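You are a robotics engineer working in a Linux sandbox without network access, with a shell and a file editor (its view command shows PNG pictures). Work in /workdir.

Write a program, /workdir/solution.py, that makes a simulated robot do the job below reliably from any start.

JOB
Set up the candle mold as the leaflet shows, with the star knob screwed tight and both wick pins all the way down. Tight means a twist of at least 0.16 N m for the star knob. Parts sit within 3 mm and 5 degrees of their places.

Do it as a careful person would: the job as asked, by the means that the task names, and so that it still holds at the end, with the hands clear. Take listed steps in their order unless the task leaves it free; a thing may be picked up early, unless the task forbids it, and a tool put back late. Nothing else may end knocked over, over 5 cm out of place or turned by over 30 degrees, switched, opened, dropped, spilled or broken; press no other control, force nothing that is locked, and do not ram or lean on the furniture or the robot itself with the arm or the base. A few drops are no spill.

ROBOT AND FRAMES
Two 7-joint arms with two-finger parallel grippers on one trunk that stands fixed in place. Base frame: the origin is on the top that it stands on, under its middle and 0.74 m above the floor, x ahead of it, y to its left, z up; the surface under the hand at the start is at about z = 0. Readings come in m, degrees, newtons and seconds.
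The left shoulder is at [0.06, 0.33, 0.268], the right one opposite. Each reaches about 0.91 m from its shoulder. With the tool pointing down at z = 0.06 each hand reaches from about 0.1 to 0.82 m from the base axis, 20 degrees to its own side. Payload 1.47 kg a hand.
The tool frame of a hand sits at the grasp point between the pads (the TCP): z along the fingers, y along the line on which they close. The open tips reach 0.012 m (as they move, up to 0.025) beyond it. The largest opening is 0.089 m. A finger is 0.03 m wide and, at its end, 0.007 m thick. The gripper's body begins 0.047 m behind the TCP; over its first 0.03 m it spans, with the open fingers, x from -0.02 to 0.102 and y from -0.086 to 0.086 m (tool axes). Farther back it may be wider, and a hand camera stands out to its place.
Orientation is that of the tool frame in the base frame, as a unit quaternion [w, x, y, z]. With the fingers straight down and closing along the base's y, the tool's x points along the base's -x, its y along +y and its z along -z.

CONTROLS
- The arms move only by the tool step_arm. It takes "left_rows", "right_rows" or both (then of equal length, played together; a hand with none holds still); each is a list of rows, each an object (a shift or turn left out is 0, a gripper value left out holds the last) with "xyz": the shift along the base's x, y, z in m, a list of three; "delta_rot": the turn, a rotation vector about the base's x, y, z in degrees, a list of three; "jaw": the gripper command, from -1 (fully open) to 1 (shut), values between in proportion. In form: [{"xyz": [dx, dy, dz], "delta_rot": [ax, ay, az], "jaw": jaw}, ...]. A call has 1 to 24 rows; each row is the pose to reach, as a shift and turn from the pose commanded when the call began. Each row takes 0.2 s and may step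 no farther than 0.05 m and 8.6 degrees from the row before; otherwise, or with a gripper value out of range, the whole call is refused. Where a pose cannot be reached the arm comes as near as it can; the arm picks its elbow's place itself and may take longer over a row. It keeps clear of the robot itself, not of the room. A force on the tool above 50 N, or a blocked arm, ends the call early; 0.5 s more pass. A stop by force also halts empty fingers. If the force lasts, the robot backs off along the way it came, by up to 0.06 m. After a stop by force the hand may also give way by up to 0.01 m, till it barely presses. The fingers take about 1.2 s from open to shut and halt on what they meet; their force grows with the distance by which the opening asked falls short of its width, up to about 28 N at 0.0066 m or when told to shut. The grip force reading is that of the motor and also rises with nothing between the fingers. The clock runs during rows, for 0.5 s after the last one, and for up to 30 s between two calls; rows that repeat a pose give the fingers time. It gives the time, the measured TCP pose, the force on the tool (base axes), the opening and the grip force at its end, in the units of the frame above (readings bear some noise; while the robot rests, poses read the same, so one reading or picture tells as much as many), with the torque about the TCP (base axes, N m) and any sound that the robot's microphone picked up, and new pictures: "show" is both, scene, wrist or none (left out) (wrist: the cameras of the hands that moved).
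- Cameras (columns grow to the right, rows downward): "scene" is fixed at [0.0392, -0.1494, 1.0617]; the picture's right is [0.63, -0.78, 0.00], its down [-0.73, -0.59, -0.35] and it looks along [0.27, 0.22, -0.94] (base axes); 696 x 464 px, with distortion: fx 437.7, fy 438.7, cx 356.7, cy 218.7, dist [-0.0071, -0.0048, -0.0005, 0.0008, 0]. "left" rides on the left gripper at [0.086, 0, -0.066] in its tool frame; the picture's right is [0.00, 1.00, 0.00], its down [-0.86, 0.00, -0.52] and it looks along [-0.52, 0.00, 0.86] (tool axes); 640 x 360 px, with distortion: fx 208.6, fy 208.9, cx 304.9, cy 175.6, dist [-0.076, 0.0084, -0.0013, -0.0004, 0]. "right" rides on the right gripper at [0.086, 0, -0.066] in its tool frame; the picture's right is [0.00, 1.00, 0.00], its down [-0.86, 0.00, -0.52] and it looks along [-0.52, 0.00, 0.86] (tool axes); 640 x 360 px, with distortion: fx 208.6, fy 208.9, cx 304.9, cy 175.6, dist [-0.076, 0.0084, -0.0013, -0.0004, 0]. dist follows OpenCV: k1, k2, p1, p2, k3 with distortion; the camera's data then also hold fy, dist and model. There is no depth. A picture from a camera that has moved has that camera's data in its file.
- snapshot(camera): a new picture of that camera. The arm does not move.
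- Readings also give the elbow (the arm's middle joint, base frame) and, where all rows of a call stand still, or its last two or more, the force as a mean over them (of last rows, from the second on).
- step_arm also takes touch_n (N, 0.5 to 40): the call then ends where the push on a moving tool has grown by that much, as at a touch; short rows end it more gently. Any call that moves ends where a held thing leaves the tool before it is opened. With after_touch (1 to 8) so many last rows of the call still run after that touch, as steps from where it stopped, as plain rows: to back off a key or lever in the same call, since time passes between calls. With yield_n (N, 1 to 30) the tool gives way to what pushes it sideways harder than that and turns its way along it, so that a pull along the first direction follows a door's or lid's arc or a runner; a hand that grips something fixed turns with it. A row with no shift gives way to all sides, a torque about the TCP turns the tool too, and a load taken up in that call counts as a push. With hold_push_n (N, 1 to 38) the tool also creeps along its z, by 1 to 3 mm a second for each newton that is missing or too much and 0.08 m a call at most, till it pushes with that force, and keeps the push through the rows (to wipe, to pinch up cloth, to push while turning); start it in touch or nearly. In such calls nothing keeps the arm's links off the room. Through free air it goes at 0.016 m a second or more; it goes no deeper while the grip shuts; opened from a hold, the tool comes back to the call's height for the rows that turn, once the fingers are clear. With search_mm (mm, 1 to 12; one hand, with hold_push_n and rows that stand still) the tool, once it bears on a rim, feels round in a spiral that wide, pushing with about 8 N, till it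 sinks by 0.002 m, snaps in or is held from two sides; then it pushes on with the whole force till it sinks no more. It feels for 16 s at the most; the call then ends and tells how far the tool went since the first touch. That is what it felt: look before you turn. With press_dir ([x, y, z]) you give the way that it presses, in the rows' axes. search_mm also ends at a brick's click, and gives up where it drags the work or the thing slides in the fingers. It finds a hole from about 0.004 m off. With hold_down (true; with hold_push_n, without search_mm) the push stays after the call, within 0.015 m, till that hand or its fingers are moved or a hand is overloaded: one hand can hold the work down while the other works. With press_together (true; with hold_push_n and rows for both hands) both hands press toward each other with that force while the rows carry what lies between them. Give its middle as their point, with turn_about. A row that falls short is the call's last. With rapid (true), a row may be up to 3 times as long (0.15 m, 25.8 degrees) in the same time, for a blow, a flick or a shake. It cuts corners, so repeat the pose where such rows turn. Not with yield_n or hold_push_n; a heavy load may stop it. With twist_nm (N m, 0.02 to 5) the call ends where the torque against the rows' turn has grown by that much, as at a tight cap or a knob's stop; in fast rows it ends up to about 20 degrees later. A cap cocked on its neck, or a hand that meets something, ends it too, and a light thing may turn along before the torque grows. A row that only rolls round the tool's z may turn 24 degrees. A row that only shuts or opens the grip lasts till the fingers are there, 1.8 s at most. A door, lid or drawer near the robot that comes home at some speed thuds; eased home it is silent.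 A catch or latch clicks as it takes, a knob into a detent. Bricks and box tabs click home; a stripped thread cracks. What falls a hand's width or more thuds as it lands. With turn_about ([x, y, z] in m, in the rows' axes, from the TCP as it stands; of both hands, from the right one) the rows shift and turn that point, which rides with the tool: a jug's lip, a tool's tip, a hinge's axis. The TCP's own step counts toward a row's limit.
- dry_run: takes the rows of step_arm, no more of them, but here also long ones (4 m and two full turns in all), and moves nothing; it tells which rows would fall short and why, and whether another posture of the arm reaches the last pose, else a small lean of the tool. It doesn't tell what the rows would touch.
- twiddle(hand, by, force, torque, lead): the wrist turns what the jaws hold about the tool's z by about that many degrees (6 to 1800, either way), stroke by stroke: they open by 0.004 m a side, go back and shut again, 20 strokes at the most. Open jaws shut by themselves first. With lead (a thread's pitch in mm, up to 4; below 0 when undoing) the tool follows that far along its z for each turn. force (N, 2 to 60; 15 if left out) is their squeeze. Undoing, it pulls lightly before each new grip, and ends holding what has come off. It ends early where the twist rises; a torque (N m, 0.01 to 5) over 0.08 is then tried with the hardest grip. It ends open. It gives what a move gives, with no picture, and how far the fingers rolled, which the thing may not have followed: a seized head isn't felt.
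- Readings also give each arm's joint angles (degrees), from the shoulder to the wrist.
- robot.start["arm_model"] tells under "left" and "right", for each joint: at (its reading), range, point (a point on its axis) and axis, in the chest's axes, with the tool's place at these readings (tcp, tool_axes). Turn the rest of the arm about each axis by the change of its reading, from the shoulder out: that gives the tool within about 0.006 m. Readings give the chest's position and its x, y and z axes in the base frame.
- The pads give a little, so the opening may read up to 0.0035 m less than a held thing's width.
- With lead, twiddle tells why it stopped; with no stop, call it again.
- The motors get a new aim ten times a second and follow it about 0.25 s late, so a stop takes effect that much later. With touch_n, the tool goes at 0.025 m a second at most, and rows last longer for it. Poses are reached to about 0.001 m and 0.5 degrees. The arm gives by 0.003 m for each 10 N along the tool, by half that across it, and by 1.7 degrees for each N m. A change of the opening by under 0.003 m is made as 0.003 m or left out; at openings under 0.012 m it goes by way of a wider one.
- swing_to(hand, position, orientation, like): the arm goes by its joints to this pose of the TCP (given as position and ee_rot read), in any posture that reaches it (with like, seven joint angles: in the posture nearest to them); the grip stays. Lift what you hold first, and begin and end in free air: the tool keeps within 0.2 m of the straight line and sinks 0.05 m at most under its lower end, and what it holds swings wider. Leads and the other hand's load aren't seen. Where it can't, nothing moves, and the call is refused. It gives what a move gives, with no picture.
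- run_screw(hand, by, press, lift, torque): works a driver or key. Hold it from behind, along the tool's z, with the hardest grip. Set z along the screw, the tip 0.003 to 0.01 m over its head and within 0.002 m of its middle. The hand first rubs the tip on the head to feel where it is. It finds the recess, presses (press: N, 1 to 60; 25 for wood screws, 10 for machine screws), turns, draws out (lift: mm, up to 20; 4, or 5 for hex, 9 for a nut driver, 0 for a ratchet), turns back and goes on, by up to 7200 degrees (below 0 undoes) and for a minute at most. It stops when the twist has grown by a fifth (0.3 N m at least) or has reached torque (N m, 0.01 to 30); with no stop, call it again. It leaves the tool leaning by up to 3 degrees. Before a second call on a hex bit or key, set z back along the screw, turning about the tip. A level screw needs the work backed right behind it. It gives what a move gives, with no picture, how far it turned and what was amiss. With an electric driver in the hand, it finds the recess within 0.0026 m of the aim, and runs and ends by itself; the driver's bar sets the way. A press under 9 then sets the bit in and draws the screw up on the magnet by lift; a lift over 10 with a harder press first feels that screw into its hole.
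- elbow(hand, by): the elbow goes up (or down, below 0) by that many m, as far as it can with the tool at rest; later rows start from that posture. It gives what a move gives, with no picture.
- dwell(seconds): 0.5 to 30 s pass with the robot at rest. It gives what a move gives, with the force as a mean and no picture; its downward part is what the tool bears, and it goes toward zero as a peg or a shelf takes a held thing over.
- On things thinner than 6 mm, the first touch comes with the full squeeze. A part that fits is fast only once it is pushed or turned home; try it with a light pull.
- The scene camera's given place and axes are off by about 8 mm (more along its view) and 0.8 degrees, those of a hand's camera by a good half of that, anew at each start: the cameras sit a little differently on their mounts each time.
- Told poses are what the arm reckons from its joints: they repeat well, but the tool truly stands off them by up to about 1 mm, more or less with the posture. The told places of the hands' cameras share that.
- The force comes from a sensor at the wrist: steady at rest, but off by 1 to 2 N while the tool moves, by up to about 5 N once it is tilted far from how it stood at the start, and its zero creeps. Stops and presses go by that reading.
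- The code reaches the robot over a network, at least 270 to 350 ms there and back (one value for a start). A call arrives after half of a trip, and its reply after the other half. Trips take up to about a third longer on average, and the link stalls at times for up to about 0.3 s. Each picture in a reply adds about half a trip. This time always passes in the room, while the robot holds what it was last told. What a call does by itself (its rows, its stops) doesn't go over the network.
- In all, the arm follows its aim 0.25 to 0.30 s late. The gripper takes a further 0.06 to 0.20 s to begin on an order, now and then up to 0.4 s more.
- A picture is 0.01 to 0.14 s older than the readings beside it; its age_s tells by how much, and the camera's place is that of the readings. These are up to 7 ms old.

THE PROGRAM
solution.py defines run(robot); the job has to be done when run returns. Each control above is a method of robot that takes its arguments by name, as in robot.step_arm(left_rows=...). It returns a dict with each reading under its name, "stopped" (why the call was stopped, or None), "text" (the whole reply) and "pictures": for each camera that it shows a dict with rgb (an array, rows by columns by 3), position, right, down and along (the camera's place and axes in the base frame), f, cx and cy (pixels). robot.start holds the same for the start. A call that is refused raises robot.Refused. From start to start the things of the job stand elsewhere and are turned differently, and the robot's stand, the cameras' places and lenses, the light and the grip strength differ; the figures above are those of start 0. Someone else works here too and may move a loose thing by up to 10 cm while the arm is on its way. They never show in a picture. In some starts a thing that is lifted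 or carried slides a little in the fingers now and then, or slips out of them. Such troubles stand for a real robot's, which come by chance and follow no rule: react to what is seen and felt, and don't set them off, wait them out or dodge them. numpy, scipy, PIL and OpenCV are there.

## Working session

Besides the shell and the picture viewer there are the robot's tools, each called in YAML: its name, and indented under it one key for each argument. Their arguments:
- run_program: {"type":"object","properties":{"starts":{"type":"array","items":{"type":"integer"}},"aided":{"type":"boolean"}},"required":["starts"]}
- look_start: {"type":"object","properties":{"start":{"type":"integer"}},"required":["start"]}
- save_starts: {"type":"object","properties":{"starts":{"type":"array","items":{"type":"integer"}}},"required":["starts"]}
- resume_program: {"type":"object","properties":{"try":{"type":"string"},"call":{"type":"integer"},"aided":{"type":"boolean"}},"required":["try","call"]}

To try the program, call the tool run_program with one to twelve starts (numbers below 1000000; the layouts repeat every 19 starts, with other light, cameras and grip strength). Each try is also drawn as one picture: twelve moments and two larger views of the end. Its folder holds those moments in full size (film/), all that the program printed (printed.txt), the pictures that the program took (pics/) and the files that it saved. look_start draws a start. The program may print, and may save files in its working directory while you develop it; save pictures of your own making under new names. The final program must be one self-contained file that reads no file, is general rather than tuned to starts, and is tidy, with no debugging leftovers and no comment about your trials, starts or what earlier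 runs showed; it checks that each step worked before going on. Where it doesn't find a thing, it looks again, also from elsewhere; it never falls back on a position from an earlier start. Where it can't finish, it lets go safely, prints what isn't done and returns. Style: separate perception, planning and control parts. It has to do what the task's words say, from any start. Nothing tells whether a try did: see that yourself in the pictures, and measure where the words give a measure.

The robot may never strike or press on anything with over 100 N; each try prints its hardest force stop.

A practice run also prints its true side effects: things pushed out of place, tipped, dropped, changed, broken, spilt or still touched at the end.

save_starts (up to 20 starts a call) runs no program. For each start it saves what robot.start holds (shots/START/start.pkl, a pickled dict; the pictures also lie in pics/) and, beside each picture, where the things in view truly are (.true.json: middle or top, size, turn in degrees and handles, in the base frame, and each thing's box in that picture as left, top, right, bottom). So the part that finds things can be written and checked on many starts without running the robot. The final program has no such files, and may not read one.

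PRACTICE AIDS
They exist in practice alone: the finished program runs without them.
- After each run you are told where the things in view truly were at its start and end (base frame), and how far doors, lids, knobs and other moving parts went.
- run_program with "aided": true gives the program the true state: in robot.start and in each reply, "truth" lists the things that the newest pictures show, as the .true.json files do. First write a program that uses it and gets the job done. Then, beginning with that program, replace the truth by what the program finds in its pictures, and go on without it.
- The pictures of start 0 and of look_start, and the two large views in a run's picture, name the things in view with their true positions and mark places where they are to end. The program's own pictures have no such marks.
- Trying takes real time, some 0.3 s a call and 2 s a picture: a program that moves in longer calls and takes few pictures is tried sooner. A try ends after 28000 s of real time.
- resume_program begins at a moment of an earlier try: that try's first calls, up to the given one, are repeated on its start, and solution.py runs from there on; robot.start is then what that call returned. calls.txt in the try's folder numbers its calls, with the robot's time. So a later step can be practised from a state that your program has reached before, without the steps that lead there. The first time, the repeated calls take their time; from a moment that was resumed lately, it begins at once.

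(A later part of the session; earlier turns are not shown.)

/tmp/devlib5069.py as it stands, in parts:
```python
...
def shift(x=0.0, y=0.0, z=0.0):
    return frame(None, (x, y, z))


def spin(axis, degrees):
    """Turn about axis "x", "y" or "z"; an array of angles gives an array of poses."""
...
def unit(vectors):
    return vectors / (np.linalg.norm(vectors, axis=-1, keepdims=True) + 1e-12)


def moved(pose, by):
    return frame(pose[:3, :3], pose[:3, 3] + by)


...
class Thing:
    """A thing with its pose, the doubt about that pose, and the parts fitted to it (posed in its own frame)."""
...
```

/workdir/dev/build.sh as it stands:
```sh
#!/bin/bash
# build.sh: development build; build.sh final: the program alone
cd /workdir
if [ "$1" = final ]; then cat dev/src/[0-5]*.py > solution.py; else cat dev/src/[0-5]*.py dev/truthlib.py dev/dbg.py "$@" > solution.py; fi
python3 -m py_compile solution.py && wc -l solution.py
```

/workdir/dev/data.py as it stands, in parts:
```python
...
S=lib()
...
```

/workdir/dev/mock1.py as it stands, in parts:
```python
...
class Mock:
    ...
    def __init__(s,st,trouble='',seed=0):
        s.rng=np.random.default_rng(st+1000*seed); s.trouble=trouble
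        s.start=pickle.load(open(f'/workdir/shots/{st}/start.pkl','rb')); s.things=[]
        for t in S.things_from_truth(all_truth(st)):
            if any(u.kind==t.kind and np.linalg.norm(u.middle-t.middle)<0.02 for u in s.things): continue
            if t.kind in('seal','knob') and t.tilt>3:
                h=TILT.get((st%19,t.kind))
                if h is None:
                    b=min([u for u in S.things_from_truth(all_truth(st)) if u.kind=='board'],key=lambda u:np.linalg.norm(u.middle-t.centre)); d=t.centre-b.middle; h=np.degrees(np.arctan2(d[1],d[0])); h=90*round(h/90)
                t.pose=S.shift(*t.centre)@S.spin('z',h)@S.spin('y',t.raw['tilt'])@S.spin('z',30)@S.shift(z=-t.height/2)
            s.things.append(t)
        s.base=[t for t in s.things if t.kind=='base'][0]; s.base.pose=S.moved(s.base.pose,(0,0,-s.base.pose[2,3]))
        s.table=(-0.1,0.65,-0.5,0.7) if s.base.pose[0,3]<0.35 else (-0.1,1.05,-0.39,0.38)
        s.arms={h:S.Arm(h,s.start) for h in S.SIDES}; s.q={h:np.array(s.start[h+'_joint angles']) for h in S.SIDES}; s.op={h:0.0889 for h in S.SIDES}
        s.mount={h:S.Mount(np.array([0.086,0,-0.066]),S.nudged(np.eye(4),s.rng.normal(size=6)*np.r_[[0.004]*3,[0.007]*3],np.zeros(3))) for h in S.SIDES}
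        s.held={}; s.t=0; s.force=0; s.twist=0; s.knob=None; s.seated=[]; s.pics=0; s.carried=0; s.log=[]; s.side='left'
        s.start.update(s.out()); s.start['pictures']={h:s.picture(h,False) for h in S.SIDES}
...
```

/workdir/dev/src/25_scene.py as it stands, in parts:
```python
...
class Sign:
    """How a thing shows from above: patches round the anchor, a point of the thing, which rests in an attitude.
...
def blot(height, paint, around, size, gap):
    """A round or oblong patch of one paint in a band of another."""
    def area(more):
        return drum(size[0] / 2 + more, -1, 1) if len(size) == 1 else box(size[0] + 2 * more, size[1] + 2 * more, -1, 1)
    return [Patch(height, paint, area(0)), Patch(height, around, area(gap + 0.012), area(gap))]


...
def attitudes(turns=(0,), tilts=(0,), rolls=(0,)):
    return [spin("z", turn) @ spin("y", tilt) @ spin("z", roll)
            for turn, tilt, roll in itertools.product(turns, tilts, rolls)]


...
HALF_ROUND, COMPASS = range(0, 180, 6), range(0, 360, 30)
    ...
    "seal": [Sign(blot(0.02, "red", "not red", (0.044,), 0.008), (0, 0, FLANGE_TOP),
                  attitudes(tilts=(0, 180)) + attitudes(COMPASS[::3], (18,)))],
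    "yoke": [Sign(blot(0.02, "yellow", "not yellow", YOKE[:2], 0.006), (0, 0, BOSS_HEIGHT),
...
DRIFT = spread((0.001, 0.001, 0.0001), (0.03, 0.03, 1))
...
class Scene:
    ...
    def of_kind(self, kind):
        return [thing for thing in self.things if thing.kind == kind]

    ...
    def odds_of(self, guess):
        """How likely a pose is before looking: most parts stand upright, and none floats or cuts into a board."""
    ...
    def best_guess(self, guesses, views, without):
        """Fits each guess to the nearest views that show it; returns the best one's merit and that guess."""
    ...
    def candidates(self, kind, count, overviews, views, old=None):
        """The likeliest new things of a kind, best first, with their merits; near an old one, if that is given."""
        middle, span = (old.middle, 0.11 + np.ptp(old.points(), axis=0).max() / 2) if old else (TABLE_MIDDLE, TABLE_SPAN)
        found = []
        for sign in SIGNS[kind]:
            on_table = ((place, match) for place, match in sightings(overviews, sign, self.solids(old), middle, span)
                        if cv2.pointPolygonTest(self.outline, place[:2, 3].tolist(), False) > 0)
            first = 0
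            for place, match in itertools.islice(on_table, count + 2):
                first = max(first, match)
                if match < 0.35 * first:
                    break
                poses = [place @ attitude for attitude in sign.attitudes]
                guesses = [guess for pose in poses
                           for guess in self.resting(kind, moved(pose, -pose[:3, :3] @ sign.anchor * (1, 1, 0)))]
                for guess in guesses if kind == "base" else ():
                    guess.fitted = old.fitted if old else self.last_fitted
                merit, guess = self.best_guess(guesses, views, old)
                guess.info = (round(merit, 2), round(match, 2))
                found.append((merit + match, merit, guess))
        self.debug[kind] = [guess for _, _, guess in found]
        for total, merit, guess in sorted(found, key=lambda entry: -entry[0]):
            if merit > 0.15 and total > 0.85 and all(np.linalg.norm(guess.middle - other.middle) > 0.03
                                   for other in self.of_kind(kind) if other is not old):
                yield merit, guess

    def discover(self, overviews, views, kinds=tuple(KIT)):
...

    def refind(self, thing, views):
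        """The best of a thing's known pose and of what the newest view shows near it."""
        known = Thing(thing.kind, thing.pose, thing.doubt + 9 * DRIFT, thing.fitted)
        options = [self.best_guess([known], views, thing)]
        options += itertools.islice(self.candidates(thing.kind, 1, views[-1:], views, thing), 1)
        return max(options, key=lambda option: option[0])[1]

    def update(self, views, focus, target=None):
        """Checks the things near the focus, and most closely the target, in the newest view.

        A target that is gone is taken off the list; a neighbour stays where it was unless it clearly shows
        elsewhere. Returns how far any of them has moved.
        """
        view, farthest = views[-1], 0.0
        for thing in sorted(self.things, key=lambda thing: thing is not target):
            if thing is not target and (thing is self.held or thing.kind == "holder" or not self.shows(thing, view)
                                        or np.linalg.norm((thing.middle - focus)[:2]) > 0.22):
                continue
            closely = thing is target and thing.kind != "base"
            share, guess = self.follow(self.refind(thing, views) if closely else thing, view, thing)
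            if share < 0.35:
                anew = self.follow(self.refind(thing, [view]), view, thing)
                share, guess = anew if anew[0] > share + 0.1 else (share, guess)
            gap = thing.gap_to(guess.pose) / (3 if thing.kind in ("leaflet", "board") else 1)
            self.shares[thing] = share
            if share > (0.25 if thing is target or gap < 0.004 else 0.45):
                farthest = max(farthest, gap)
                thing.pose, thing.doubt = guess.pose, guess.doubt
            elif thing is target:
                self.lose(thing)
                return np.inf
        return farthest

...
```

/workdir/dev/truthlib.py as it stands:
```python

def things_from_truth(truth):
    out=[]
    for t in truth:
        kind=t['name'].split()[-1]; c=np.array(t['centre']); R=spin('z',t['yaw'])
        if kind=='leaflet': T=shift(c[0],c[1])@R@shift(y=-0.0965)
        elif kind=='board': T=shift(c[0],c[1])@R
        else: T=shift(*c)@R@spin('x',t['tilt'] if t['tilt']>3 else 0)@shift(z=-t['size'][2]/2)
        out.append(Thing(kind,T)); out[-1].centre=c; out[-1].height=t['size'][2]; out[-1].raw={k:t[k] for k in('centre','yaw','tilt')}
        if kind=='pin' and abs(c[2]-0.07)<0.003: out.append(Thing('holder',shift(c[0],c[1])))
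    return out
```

View /tmp/a.png

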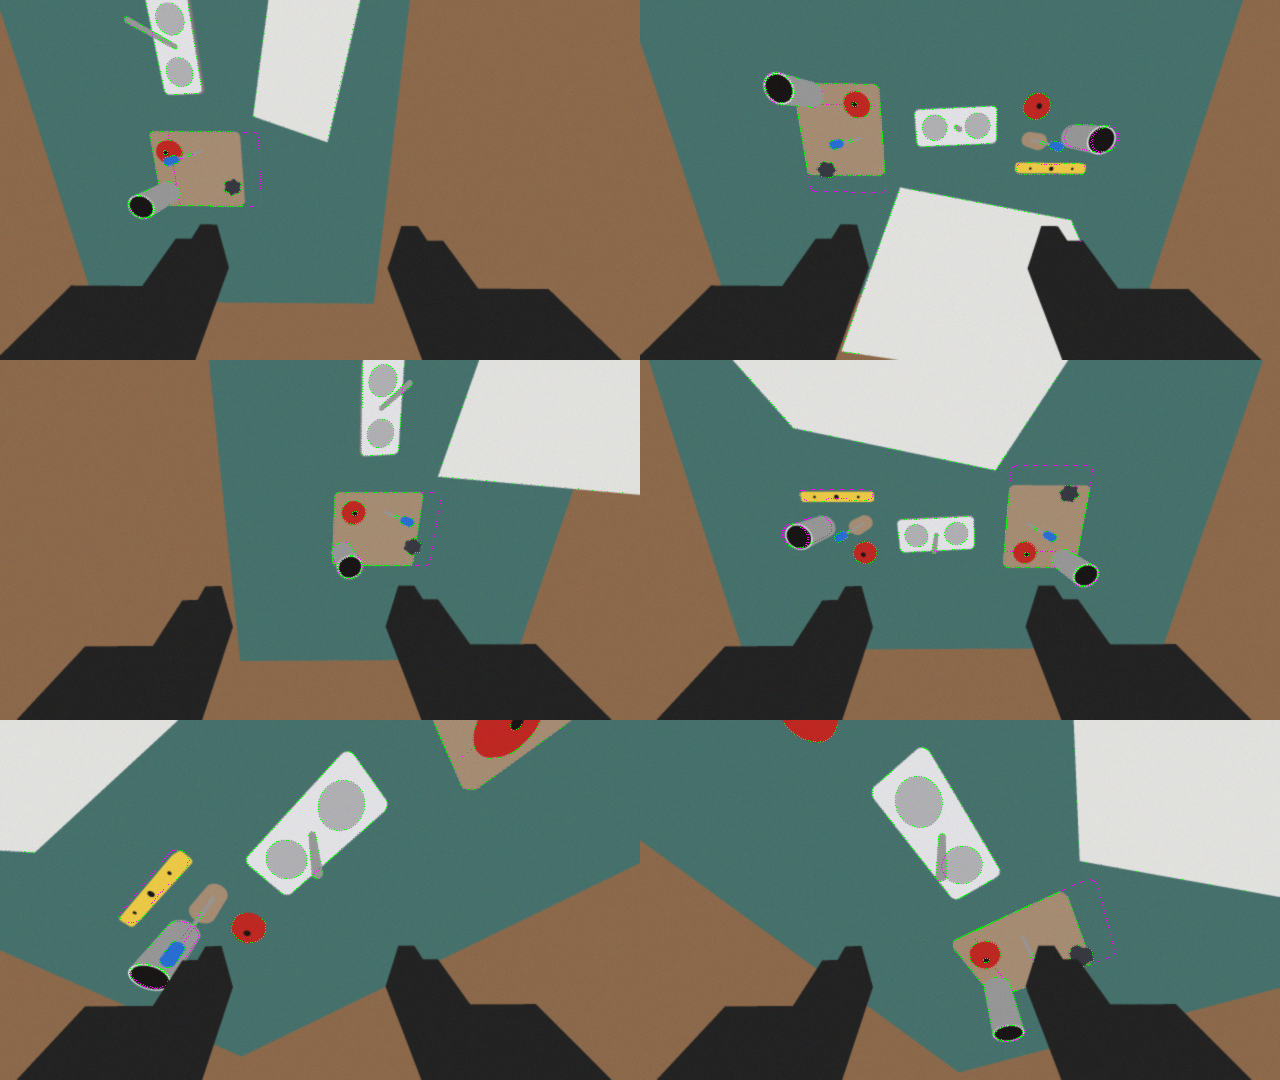

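```bash
cd /workdir/dev && export OMP_NUM_THREADS=1 && python3 - <<'EOF'
p='/workdir/dev/src/25_scene.py'; s=open(p).read()
s=s.replace('''        for total, merit, guess in sorted(found, key=lambda entry: -entry[0]):
            if merit > 0.15 and total > 0.85 and all(np.linalg.norm(guess.middle - other.middle) > 0.03
                                   for other in self.of_kind(kind) if other is not old):
                yield merit, guess
''','''        for total, merit, guess in sorted(found, key=lambda entry: -entry[0]):
            gaps = [np.linalg.norm(guess.middle - other.middle) for other in self.of_kind(kind) if other is not old]
            if merit > 0.15 and total > 0.85 and min(gaps, default=1) > (0.16 if kind == "board" else 0.03):
                yield merit, guess
''')
s=s.replace('''                  attitudes(tilts=(0, 180)) + attitudes(COMPASS[::3], (18,)))],''','''                  attitudes(tilts=(0, 180)) + attitudes(COMPASS[::3], (18,))),
             Sign(blot(0.03, "red", "not red", (0.014, 0.044), 0.012), (0, 0, 0.008), attitudes((0, 180), (90,)),
                  HALF_ROUND)],''')
open(p,'w').write(s)
p='/workdir/dev/mock1.py'; s=open(p).read()
s=s.replace("""        s.base=[t for t""","""        B=[t for t in s.things if t.kind=='board']; b0=[t for t in s.things if t.kind=='base'][0]
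        if len(B)==1:
            c=np.mean([t.middle for t in s.things if t.kind=='pin'],0); s.things.append(S.Thing('board',S.shift(*(c*(1,1,0)))@S.spin('z',0)@S.shift(*(-c*(1,1,0)))@B[0].pose)); d=S.unit((c-B[0].middle)*(1,1,0)); ax=np.eye(3)[np.abs(d).argmax()]*np.sign(d[np.abs(d).argmax()]); s.things[-1].pose=S.moved(B[0].pose,ax*0.45)
        s.base=[t for t""",1)
open(p,'w').write(s)
EOF
(timeout 560 /usr/bin/time -f %MkB python3 mock1.py 5:seal.drop180 > /tmp/o1 2>&1 & timeout 560 python3 mock1.py 16 > /tmp/o2 2>&1; wait); cat /tmp/o1 /tmp/o2; free -m
```

```text
timeout: failed to run command ‘/usr/bin/time’: No such file or directory
== 16
The mold is set up.
   se:l10(3) se:r10(3) tu:l0(1) tu:l20(1) yo:r10(4) kn:l0(1) pi:l0(1) pi:l0(1) | se0.4 se0.3 tu0.2 tu0.2 yo0.0 kn0.0 pi0.6 pi0.4 | seated 8 sim 472 pics 58 cpu 48
               total        used        free      shared  buff/cache   available
Mem:            3984         294        3663          13         249        3689
Swap:              0           0           0
```

```bash
cd /workdir/dev && export OMP_NUM_THREADS=1 && (timeout 500 python3 mock1.py 5:seal.drop180 > /tmp/o1 2>&1 & timeout 500 python3 mock1.py 2:knob.drop180 > /tmp/o2 2>&1 & sleep 50; ps -o rss,cmd -C python3; wait); cat /tmp/o1 /tmp/o2; ./build.sh
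```

```text
  RSS CMD
== 5:seal.drop180
   [dropped at [0.41 0.3  0.  ] ]
At the seal: the right arm was stopped on its way: the thing left the hand.
   [left tilted 88]
At the seal: no free way was found for the right arm.
   [left tilted 88]
At the seal: the fingers did not close on the seal as planned.
   [left tilted 88]
At the seal: the fingers did not close on the seal as planned.
The mold is set up.
   se:r0(2) se:l10(3) se:r150(9)* se:r-30(6) se:l60(7) se:r60(7) se:r-40(7) tu:l0(1) tu:l20(1) yo:r10(4) kn:l0(1) pi:l0(1) pi:l0(1) | se0.4 se0.0 tu0.2 tu0.4 yo0.1 kn0.0 pi0.4 pi0.8 | seated 8 sim 579 pics 71 cpu 121
== 2:knob.drop180
   [dropped at [ 0.6  -0.17  0.  ] ]
At the knob: the left arm was stopped on its way: the thing left the hand.
At the knob: things at the knob are not as they were.
At the knob: things at the knob are not as they were.
At the knob: things at the knob are not as they were.
At the knob: things at the knob are not as they were.
At the knob: things at the knob are not as they were.
At the knob: things at the knob are not as they were.
At the knob: things at the knob are not as they were.
   !! fell short right 533.715862715239
The mold is set up.
   se:l0(2) se:l10(3) tu:l0(1) tu:r10(1) yo:r0(2) kn:l20(5)* kn:r0(1) kn:r0(0) kn:r0(4) kn:r60(9)* kn:r-120(10)* kn:r0(1) kn:l0(4) kn:r0(1) pi:r0(1) pi:l0(1) | se0.4 se0.4 tu0.3 tu0.3 yo0.2 pi0.7 pi0.5 | seated 8 sim 622 pics 76 cpu 88
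2090 solution.py
```

```bash
cd /workdir/dev && export OMP_NUM_THREADS=1 && python3 - <<'EOF'
p='/workdir/dev/src/25_scene.py'; s=open(p).read()
old=s[s.index('    def refind('):s.index('    def update(self')]
new='''    def refind(self, thing, views):
        """A thing near its known pose or, if that matches better, what the newest view shows round there."""
        known = Thing(thing.kind, thing.pose, thing.doubt + 9 * DRIFT, thing.fitted)
        merit, known = self.best_guess([known], views, thing)
        options = [(merit / self.odds_of(known) ** 0.7, known)]
        options += itertools.islice(self.candidates(thing.kind, 1, views[-1:], views, thing), 1)
        return max(options, key=lambda option: option[0])[1]

'''
s=s.replace(old,new); open(p,'w').write(s)
EOF
./build.sh
```

```text
2091 solution.py
```

run_program:
  starts: [19,21,22,23,24,26,27,29,32,34,35,37]
  aided: true

```text
start 19: the program ran to its end; ended at 608 s after 248 calls; force stops 0; side effects: none; picture: runs/012_start19/film.png
truly, at the start (base frame, m): mold base middle [0.261, 0.128, 0.062], turned -85.0 degrees; mold seal middle [0.205, 0.283, 0.018], turned -90.0 degrees; mold tube middle [0.265, 0.37, 0.052], turned -90.0 degrees; wick pin middle [0.273, 0.281, 0.07], turned -90.0 degrees; mold seal middle [0.201, -0.083, 0.018], turned -90.0 degrees; mold tube middle [0.382, -0.258, 0.025], turned 7.0 degrees; wick pin middle [0.269, -0.081, 0.07], turned -90.0 degrees; mold yoke middle [0.332, 0.325, 0.018], turned -90.0 degrees; star knob middle [0.19, -0.202, 0.021], turned 169.0 degrees; candle mold leaflet middle [0.532, 0.119, 0.133], turned -82.0 degrees; star knob board middle [0.257, -0.125, 0.025], turned -90.0 degrees; yoke board middle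 [0.26, 0.325, 0.025], turned -90.0 degrees
truly, at the end (base frame, m): mold base middle [0.262, 0.13, 0.062], turned -86.0 degrees; mold seal middle [0.265, 0.086, 0.019], turned -57.0 degrees; mold tube middle [0.259, 0.176, 0.062], turned -126.0 degrees; wick pin middle [0.259, 0.176, 0.08], turned -20.0 degrees; mold seal middle [0.259, 0.175, 0.019], turned 50.0 degrees; mold tube middle [0.265, 0.086, 0.062], turned 17.0 degrees; wick pin middle [0.266, 0.085, 0.08], turned -165.0 degrees; mold yoke middle [0.262, 0.13, 0.108], turned -86.0 degrees; star knob middle [0.262, 0.13, 0.128], turned -166.0 degrees
At the tube: things at the tube are not as they were.
At the knob: no free way was found for the right arm.
The mold is set up.
se:r0 se:r-30 tu:l-10 tu:r-30 tu:r-30 yo:r0 kn:r0 kn:l10* kn:l0 pi:r0 pi:l0 cpu 75

start 21: the program ran to its end; ended at 584 s after 233 calls; force stops 0; side effects: none; picture: runs/012_start21/film.png
truly, at the start (base frame, m): mold base middle [0.493, -0.043, 0.062], turned 7.0 degrees; mold seal middle [0.317, -0.095, 0.018], turned 0.0 degrees; mold tube middle [0.23, -0.035, 0.052], turned 0.0 degrees; wick pin middle [0.319, -0.027, 0.07], turned 0.0 degrees; mold seal middle [0.7, 0.029, 0.018], turned 94.0 degrees; mold tube middle [0.778, -0.114, 0.052], turned -131.0 degrees; wick pin middle [0.681, -0.025, 0.07], turned -5.0 degrees; mold yoke middle [0.275, 0.032, 0.018], turned 0.0 degrees; star knob middle [0.764, 0.008, 0.021], turned 58.0 degrees; candle mold leaflet middle [0.544, 0.224, 0.133], turned -11.0 degrees; yoke board middle [0.275, -0.04, 0.025], turned 0.0 degrees
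truly, at the end (base frame, m): mold base middle [0.493, -0.043, 0.062], turned 7.0 degrees; mold seal middle [0.538, -0.038, 0.019], turned -112.0 degrees; mold tube middle [0.538, -0.038, 0.062], turned 69.0 degrees; wick pin middle [0.538, -0.037, 0.08], turned 54.0 degrees; mold seal middle [0.449, -0.049, 0.019], turned 137.0 degrees; mold tube middle [0.449, -0.048, 0.062], turned -127.0 degrees; wick pin middle [0.448, -0.048, 0.08], turned 62.0 degrees; mold yoke middle [0.493, -0.042, 0.108], turned 6.0 degrees; star knob middle [0.493, -0.043, 0.128], turned -75.0 degrees
The mold is set up.
se:l0 se:l10 tu:l0 tu:r10 yo:r0 kn:l20* kn:l0 pi:l0 pi:r0 cpu 47

start 22: the program ran to its end; ended at 563 s after 226 calls; force stops 0; side effects: none; picture: runs/012_start22/film.png
truly, at the start (base frame, m): mold base middle [0.48, -0.043, 0.062], turned 2.0 degrees; mold seal middle [0.267, -0.095, 0.018], turned 0.0 degrees; mold tube middle [0.18, -0.035, 0.052], turned 0.0 degrees; wick pin middle [0.269, -0.027, 0.07], turned 0.0 degrees; mold seal middle [0.662, -0.084, 0.018], turned 120.0 degrees; mold tube middle [0.811, -0.157, 0.024], turned -129.0 degrees; wick pin middle [0.64, -0.028, 0.07], turned 0.0 degrees; mold yoke middle [0.225, 0.032, 0.018], turned 0.0 degrees; star knob middle [0.702, 0.044, 0.021], turned -121.0 degrees; candle mold leaflet middle [0.539, 0.223, 0.133], turned -11.0 degrees; yoke board middle [0.225, -0.04, 0.025], turned 0.0 degrees; star knob board middle [0.684, -0.039, 0.025], turned 0.0 degrees
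truly, at the end (base frame, m): mold base middle [0.48, -0.044, 0.062], turned 1.0 degrees; mold seal middle [0.435, -0.045, 0.019], turned 51.0 degrees; mold tube middle [0.525, -0.043, 0.062], turned 3.0 degrees; wick pin middle [0.525, -0.042, 0.08], turned 26.0 degrees; mold seal middle [0.525, -0.042, 0.019], turned 151.0 degrees; mold tube middle [0.436, -0.045, 0.062], turned 64.0 degrees; wick pin middle [0.435, -0.045, 0.08], turned 52.0 degrees; mold yoke middle [0.48, -0.044, 0.108], turned 2.0 degrees; star knob middle [0.48, -0.044, 0.128], turned -177.0 degrees
At the knob: things at the knob are not as they were.
The mold is set up.
se:r0 se:l0 tu:l0 tu:r-45 yo:r0 kn:l0 kn:r0 pi:l0 pi:l0 cpu 51

start 23: the program ran to its end; ended at 266 s after 129 calls; force stops 0; side effects: none; picture: runs/012_start23/film.png
truly, at the start (base frame, m): mold base middle [0.48, -0.054, 0.062], turned -18.0 degrees; mold seal middle [0.317, -0.095, 0.018], turned 0.0 degrees; mold tube middle [0.23, -0.035, 0.052], turned 0.0 degrees; wick pin middle [0.319, -0.027, 0.07], turned 0.0 degrees; mold seal middle [0.712, -0.091, 0.018], turned 142.0 degrees; mold tube middle [0.846, 0.093, 0.025], turned -48.0 degrees; wick pin middle [0.681, -0.029, 0.07], turned 0.0 degrees; mold yoke middle [0.275, 0.032, 0.018], turned 0.0 degrees; star knob middle [0.691, 0.026, 0.021], turned -131.0 degrees; candle mold leaflet middle [0.562, 0.195, 0.133], turned -5.0 degrees; yoke board middle [0.275, -0.04, 0.025], turned 0.0 degrees; star knob board middle [0.725, -0.04, 0.025], turned 0.0 degrees
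truly, at the end (base frame, m): mold base middle [0.48, -0.054, 0.062], turned -18.0 degrees; mold seal middle [0.438, -0.041, 0.019], turned 36.0 degrees; mold tube middle [0.523, -0.068, 0.063], turned 33.0 degrees; wick pin middle [0.319, -0.027, 0.07], turned 0.0 degrees; mold seal middle [0.523, -0.068, 0.019], turned 150.0 degrees; mold tube middle [0.438, -0.041, 0.063], turned -22.0 degrees; wick pin middle [0.681, -0.029, 0.07], turned 0.0 degrees; mold yoke middle [0.288, 0.243, 0.011], turned -17.0 degrees; star knob middle [0.691, 0.026, 0.021], turned -131.0 degrees
At the yoke: the right arm was stopped on its way: stopped (right hand): the held thing left the tool; the commanded pose is now the measured one.
At the yoke: no way was found to take the yoke.
At the yoke: no way was found to take the yoke.
At the yoke: no way was found to take the yoke.
Not done: a yoke is not fitted, a knob is not fitted, a pin is not fitted, a pin is not fitted, the knob is not tight.
se:r0 se:l0 tu:l0 tu:r-45 yo:r0 cpu 51

start 24: the program ran to its end; ended at 524 s after 208 calls; force stops 0; side effects: none; picture: runs/012_start24/film.png
truly, at the start (base frame, m): mold base middle [0.52, 0.053, 0.062], turned -177.0 degrees; mold seal middle [0.683, 0.095, 0.018], turned 180.0 degrees; mold tube middle [0.77, 0.035, 0.052], turned 180.0 degrees; wick pin middle [0.681, 0.027, 0.07], turned 180.0 degrees; mold seal middle [0.317, 0.095, 0.018], turned 180.0 degrees; mold tube middle [0.224, 0.114, 0.052], turned 38.0 degrees; wick pin middle [0.319, 0.027, 0.07], turned 180.0 degrees; mold yoke middle [0.725, -0.032, 0.018], turned 180.0 degrees; star knob middle [0.243, -0.039, 0.021], turned -128.0 degrees; candle mold leaflet middle [0.581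, -0.221, 0.133], turned 169.0 degrees; star knob board middle [0.275, 0.04, 0.025], turned 180.0 degrees
truly, at the end (base frame, m): mold base middle [0.52, 0.053, 0.062], turned -177.0 degrees; mold seal middle [0.475, 0.05, 0.019], turned 62.0 degrees; mold tube middle [0.475, 0.051, 0.062], turned -156.0 degrees; wick pin middle [0.565, 0.055, 0.08], turned -121.0 degrees; mold seal middle [0.565, 0.055, 0.019], turned -128.0 degrees; mold tube middle [0.565, 0.055, 0.062], turned 14.0 degrees; wick pin middle [0.475, 0.051, 0.08], turned 135.0 degrees; mold yoke middle [0.52, 0.053, 0.108], turned -178.0 degrees; star knob middle [0.52, 0.053, 0.128], turned 164.0 degrees
The mold is set up.
se:r0 se:l0 tu:l0 tu:l20 yo:r10 kn:l0 pi:l0 pi:l0 cpu 41

start 26: the program ran to its end; ended at 663 s after 244 calls; force stops 0; side effects: none; picture: runs/012_start26/film.png
truly, at the start (base frame, m): mold base middle [0.25, 0.12, 0.062], turned -63.0 degrees; mold seal middle [0.205, 0.283, 0.018], turned -90.0 degrees; mold tube middle [0.265, 0.37, 0.052], turned -90.0 degrees; wick pin middle [0.273, 0.281, 0.07], turned -90.0 degrees; mold seal middle [0.177, -0.169, 0.018], turned -154.0 degrees; mold tube middle [0.252, -0.175, 0.052], turned 81.0 degrees; wick pin middle [0.271, -0.081, 0.07], turned -90.0 degrees; mold yoke middle [0.332, 0.325, 0.018], turned -90.0 degrees; star knob middle [0.224, -0.094, 0.021], turned -164.0 degrees; candle mold leaflet middle [0.505, 0.151, 0.133], turned -83.0 degrees; yoke board middle [0.26, 0.325, 0.025], turned -90.0 degrees; star knob board middle [0.26, -0.125, 0.025], turned -90.0 degrees
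truly, at the end (base frame, m): mold base middle [0.25, 0.12, 0.062], turned -63.0 degrees; mold seal middle [0.23, 0.161, 0.019], turned -52.0 degrees; mold tube middle [0.23, 0.16, 0.062], turned 178.0 degrees; wick pin middle [0.272, 0.08, 0.08], turned -165.0 degrees; mold seal middle [0.271, 0.08, 0.019], turned -23.0 degrees; mold tube middle [0.271, 0.08, 0.062], turned 145.0 degrees; wick pin middle [0.23, 0.16, 0.08], turned -178.0 degrees; mold yoke middle [0.25, 0.12, 0.108], turned -63.0 degrees; star knob middle [0.25, 0.12, 0.128], turned 24.0 degrees
At the seal: no free way was found for the left arm.
The mold is set up.
se:l10 se:l0 se:r-30* se:r10 tu:l0 tu:l-10 yo:r0 kn:l0 pi:r0 pi:r0 cpu 156

start 27: the program ran to its end; ended at 618 s after 222 calls; force stops 0; side effects: none; picture: runs/012_start27/film.png
truly, at the start (base frame, m): mold base middle [0.25, 0.118, 0.062], turned -73.0 degrees; mold seal middle [0.205, 0.283, 0.018], turned -90.0 degrees; mold tube middle [0.265, 0.37, 0.052], turned -90.0 degrees; wick pin middle [0.273, 0.281, 0.07], turned -90.0 degrees; mold seal middle [0.163, -0.13, 0.018], turned 144.0 degrees; mold tube middle [0.377, -0.259, 0.024], turned -147.0 degrees; wick pin middle [0.271, -0.081, 0.07], turned -90.0 degrees; mold yoke middle [0.332, 0.325, 0.018], turned -90.0 degrees; star knob middle [0.34, -0.111, 0.021], turned -33.0 degrees; candle mold leaflet middle [0.505, -0.004, 0.133], turned -91.0 degrees; star knob board middle [0.26, -0.125, 0.025], turned -90.0 degrees; yoke board middle [0.26, 0.325, 0.025], turned -90.0 degrees
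truly, at the end (base frame, m): mold base middle [0.249, 0.12, 0.062], turned -73.0 degrees; mold seal middle [0.235, 0.163, 0.019], turned 51.0 degrees; mold tube middle [0.263, 0.078, 0.062], turned 126.0 degrees; wick pin middle [0.263, 0.078, 0.08], turned -42.0 degrees; mold seal middle [0.263, 0.077, 0.019], turned 101.0 degrees; mold tube middle [0.235, 0.163, 0.062], turned 81.0 degrees; wick pin middle [0.236, 0.163, 0.08], turned -30.0 degrees; mold yoke middle [0.249, 0.12, 0.108], turned -72.0 degrees; star knob middle [0.249, 0.12, 0.128], turned -70.0 degrees
The mold is set up.
se:l-20 se:r-30 tu:l-10 tu:r-30 yo:r0 kn:l0 pi:r0 pi:r0 cpu 131

start 29: the program ran to its end; ended at 610 s after 243 calls; force stops 0; side effects: none; picture: runs/012_start29/film.png
truly, at the start (base frame, m): mold base middle [0.26, 0.125, 0.062], turned -113.0 degrees; mold seal middle [0.205, 0.283, 0.018], turned -90.0 degrees; mold tube middle [0.265, 0.37, 0.052], turned -90.0 degrees; wick pin middle [0.273, 0.281, 0.07], turned -90.0 degrees; mold seal middle [0.363, -0.201, 0.016], turned 103.0 degrees; mold tube middle [0.246, -0.267, 0.024], turned -179.0 degrees; wick pin middle [0.271, -0.081, 0.07], turned -90.0 degrees; mold yoke middle [0.332, 0.325, 0.018], turned -90.0 degrees; star knob middle [0.169, -0.191, 0.021], turned 149.0 degrees; candle mold leaflet middle [0.518, 0.163, 0.133], turned -89.0 degrees; star knob board middle [0.26, -0.125, 0.025], turned -90.0 degrees; yoke board middle [0.26, 0.325, 0.025], turned -90.0 degrees
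truly, at the end (base frame, m): mold base middle [0.26, 0.126, 0.062], turned -113.0 degrees; mold seal middle [0.278, 0.167, 0.019], turned 24.0 degrees; mold tube middle [0.243, 0.085, 0.062], turned 123.0 degrees; wick pin middle [0.243, 0.085, 0.08], turned -79.0 degrees; mold seal middle [0.243, 0.085, 0.019], turned 130.0 degrees; mold tube middle [0.278, 0.167, 0.062], turned -1.0 degrees; wick pin middle [0.278, 0.167, 0.08], turned -47.0 degrees; mold yoke middle [0.261, 0.126, 0.108], turned -113.0 degrees; star knob middle [0.26, 0.126, 0.128], turned 103.0 degrees
At the knob: no free way was found for the right arm.
The mold is set up.
se:r10 se:r-30 tu:l-10 tu:l-50 yo:r0 kn:r0 kn:l-10* kn:l0 pi:r0 pi:l0 cpu 86

start 32: the program ran to its end; ended at 595 s after 233 calls; force stops 0; side effects: none; picture: runs/012_start32/film.png
truly, at the start (base frame, m): mold base middle [0.487, -0.044, 0.062], turned -22.0 degrees; mold seal middle [0.317, -0.095, 0.018], turned 0.0 degrees; mold tube middle [0.23, -0.035, 0.052], turned 0.0 degrees; wick pin middle [0.319, -0.027, 0.07], turned 0.0 degrees; mold seal middle [0.708, -0.127, 0.018], turned 100.0 degrees; mold tube middle [0.711, 0.034, 0.052], turned 6.0 degrees; wick pin middle [0.681, -0.029, 0.07], turned 0.0 degrees; mold yoke middle [0.275, 0.032, 0.018], turned 0.0 degrees; star knob middle [0.822, 0.026, 0.014], turned 127.0 degrees; candle mold leaflet middle [0.581, 0.185, 0.133], turned 0.0 degrees; yoke board middle [0.275, -0.04, 0.025], turned 0.0 degrees; star knob board middle [0.725, -0.04, 0.025], turned 0.0 degrees
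truly, at the end (base frame, m): mold base middle [0.49, -0.032, 0.062], turned -27.0 degrees; mold seal middle [0.45, -0.011, 0.019], turned 21.0 degrees; mold tube middle [0.53, -0.052, 0.062], turned 9.0 degrees; wick pin middle [0.53, -0.052, 0.08], turned 24.0 degrees; mold seal middle [0.53, -0.052, 0.019], turned -160.0 degrees; mold tube middle [0.45, -0.011, 0.062], turned 47.0 degrees; wick pin middle [0.45, -0.011, 0.08], turned 33.0 degrees; mold yoke middle [0.49, -0.032, 0.108], turned -27.0 degrees; star knob middle [0.49, -0.032, 0.128], turned -112.0 degrees
The mold is set up.
se:r0 se:l0 tu:l0 tu:l10 yo:l0 kn:r105* kn:r0 pi:r0 pi:l0 cpu 50

start 34: the program ran to its end; ended at 332 s after 79 calls; force stops 0; side effects: mold seal0 on the floor; picture: runs/012_start34/film.png
truly, at the start (base frame, m): mold base middle [0.25, 0.124, 0.062], turned -84.0 degrees; mold seal middle [0.205, 0.283, 0.018], turned -90.0 degrees; mold tube middle [0.265, 0.37, 0.052], turned -90.0 degrees; wick pin middle [0.273, 0.281, 0.07], turned -90.0 degrees; mold seal middle [0.156, -0.143, 0.016], turned -137.0 degrees; mold tube middle [0.338, -0.263, 0.024], turned 3.0 degrees; wick pin middle [0.271, -0.081, 0.07], turned -90.0 degrees; mold yoke middle [0.332, 0.325, 0.018], turned -90.0 degrees; star knob middle [0.261, -0.199, 0.021], turned -120.0 degrees; candle mold leaflet middle [0.497, 0.131, 0.133], turned -89.0 degrees; star knob board middle [0.26, -0.125, 0.025], turned -90.0 degrees; yoke board middle [0.26, 0.325, 0.025], turned -90.0 degrees
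truly, at the end (base frame, m): mold base middle [0.25, 0.124, 0.062], turned -84.0 degrees; mold tube middle [0.265, 0.37, 0.052], turned -90.0 degrees; wick pin middle [0.273, 0.281, 0.07], turned -90.0 degrees; mold seal middle [0.254, 0.079, 0.02], turned -82.0 degrees; mold tube middle [0.338, -0.263, 0.024], turned 3.0 degrees; wick pin middle [0.273, -0.081, 0.07], turned -90.0 degrees; mold yoke middle [0.332, 0.325, 0.018], turned -90.0 degrees; star knob middle [0.261, -0.199, 0.021], turned -120.0 degrees
At the seal: things at the seal are not as they were.
At the seal: the right arm was stopped on its way: stopped (right hand): the held thing left the tool; the commanded pose is now the measured one.
At the seal: things at the seal are not as they were.
At the seal: no way was found to take the seal.
At the seal: no way was found to take the seal.
At the seal: no way was found to take the seal.
Not done: a seal is not fitted, a tube is not fitted, a tube is not fitted, a yoke is not fitted, a knob is not fitted, a pin is not fitted, a pin is not fitted, the knob is not tight.
se:l-20 se:l0 se:r-30 se:l60* cpu 458

start 35: the program ran to its end; ended at 538 s after 210 calls; force stops 0; side effects: none; picture: runs/012_start35/film.png
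truly, at the start (base frame, m): mold base middle [0.492, 0.036, 0.062], turned -178.0 degrees; mold seal middle [0.683, 0.095, 0.018], turned 180.0 degrees; mold tube middle [0.77, 0.035, 0.052], turned 180.0 degrees; wick pin middle [0.681, 0.027, 0.07], turned 180.0 degrees; mold seal middle [0.297, 0.144, 0.015], turned 101.0 degrees; mold tube middle [0.263, 0.054, 0.052], turned 125.0 degrees; wick pin middle [0.319, 0.029, 0.07], turned -180.0 degrees; mold yoke middle [0.725, -0.032, 0.018], turned 180.0 degrees; star knob middle [0.203, -0.026, 0.021], turned -68.0 degrees; candle mold leaflet middle [0.606, -0.19, 0.133], turned 176.0 degrees; star knob board middle [0.275, 0.04, 0.025], turned 180.0 degrees
truly, at the end (base frame, m): mold base middle [0.492, 0.036, 0.062], turned -178.0 degrees; mold seal middle [0.447, 0.034, 0.019], turned 67.0 degrees; mold tube middle [0.447, 0.034, 0.062], turned 169.0 degrees; wick pin middle [0.537, 0.037, 0.08], turned -121.0 degrees; mold seal middle [0.537, 0.037, 0.019], turned 157.0 degrees; mold tube middle [0.537, 0.037, 0.062], turned 105.0 degrees; wick pin middle [0.447, 0.034, 0.08], turned -143.0 degrees; mold yoke middle [0.492, 0.036, 0.108], turned -178.0 degrees; star knob middle [0.492, 0.036, 0.128], turned -134.0 degrees
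The mold is set up.
se:r10 se:l0 tu:l0 tu:l20 yo:r10 kn:l0 pi:l0 pi:l0 cpu 45

start 37: the program ran to its end; ended at 703 s after 264 calls; force stops 0; side effects: none; picture: runs/012_start37/film.png
truly, at the start (base frame, m): mold base middle [0.256, 0.129, 0.062], turned -80.0 degrees; mold seal middle [0.205, 0.283, 0.018], turned -90.0 degrees; mold tube middle [0.265, 0.37, 0.052], turned -90.0 degrees; wick pin middle [0.273, 0.281, 0.07], turned -90.0 degrees; mold seal middle [0.161, -0.202, 0.018], turned -91.0 degrees; mold tube middle [0.285, -0.209, 0.052], turned 106.0 degrees; wick pin middle [0.267, -0.098, 0.07], turned -92.0 degrees; mold yoke middle [0.332, 0.325, 0.018], turned -90.0 degrees; star knob middle [0.377, -0.106, 0.016], turned 104.0 degrees; candle mold leaflet middle [0.532, 0.073, 0.133], turned -85.0 degrees; star knob board middle [0.255, -0.142, 0.025], turned -92.0 degrees; yoke board middle [0.26, 0.325, 0.025], turned -90.0 degrees
truly, at the end (base frame, m): mold base middle [0.258, 0.132, 0.062], turned -79.0 degrees; mold seal middle [0.267, 0.087, 0.019], turned -37.0 degrees; mold tube middle [0.267, 0.087, 0.062], turned 156.0 degrees; wick pin middle [0.25, 0.176, 0.08], turned -169.0 degrees; mold seal middle [0.249, 0.176, 0.019], turned -67.0 degrees; mold tube middle [0.25, 0.176, 0.062], turned 107.0 degrees; wick pin middle [0.267, 0.087, 0.08], turned -27.0 degrees; mold yoke middle [0.258, 0.132, 0.108], turned -79.0 degrees; star knob middle [0.258, 0.132, 0.128], turned 166.0 degrees
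At the knob: things at the knob are not as they were.
The mold is set up.
se:l-10 se:r-30 tu:l0 tu:l-10 yo:r0 kn:l-75* kn:l-75* kn:r60* kn:l0 pi:r0 pi:l0 cpu 134
```

```bash
cd /workdir; ls; ls dev dev/src; wc -l dev/src/*; ls runs | tail -30
```

```text
__pycache__
dev
pics
runs
shots
solution.py
start0
dev:
build.sh
c1.py
data.py
dbg.py
e1.py
e2.py
e3.py
e4.py
e5.py
e6.py
kin0.py
m2.py
m3.py
mock0.py
mock1.py
p1.py
p10.py
p11.py
p12.py
p13.py
p14.py
p2.py
p3.py
p4.py
p5.py
p6.py
p7.py
p8.py
p9.py
plan1.py
q1.py
q2.py
q3.py
q4.py
q5.py
q6.py
q7.py
q8.py
r1.py
r2.py
r3.py
r4.py
r5.py
replay.py
sheet.py
src
src_bak_011
t1.py
t2.py
t3.py
t4.py
t5.py
truthlib.py
vlib.py
xlib.py

dev/src:
00_head.py
10_parts.py
15_hand.py
20_perception.py
25_scene.py
30_planning.py
35_grasps.py
38_planner.py
40_control.py
50_job.py
   173 dev/src/00_head.py
   153 dev/src/10_parts.py
    18 dev/src/15_hand.py
   254 dev/src/20_perception.py
   358 dev/src/25_scene.py
   271 dev/src/30_planning.py
   141 dev/src/35_grasps.py
   169 dev/src/38_planner.py
   158 dev/src/40_control.py
   327 dev/src/50_job.py
  2022 total
008_start7
009_start19
009_start21
009_start22
009_start23
009_start27
009_start29
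009_start32
009_start35
009_start37
010_start5
010_start7
011_start1
011_start11
011_start14
011_start2
011_start3
011_start7
012_start19
012_start21
012_start22
012_start23
012_start24
012_start26
012_start27
012_start29
012_start32
012_start34
012_start35
012_start37
```

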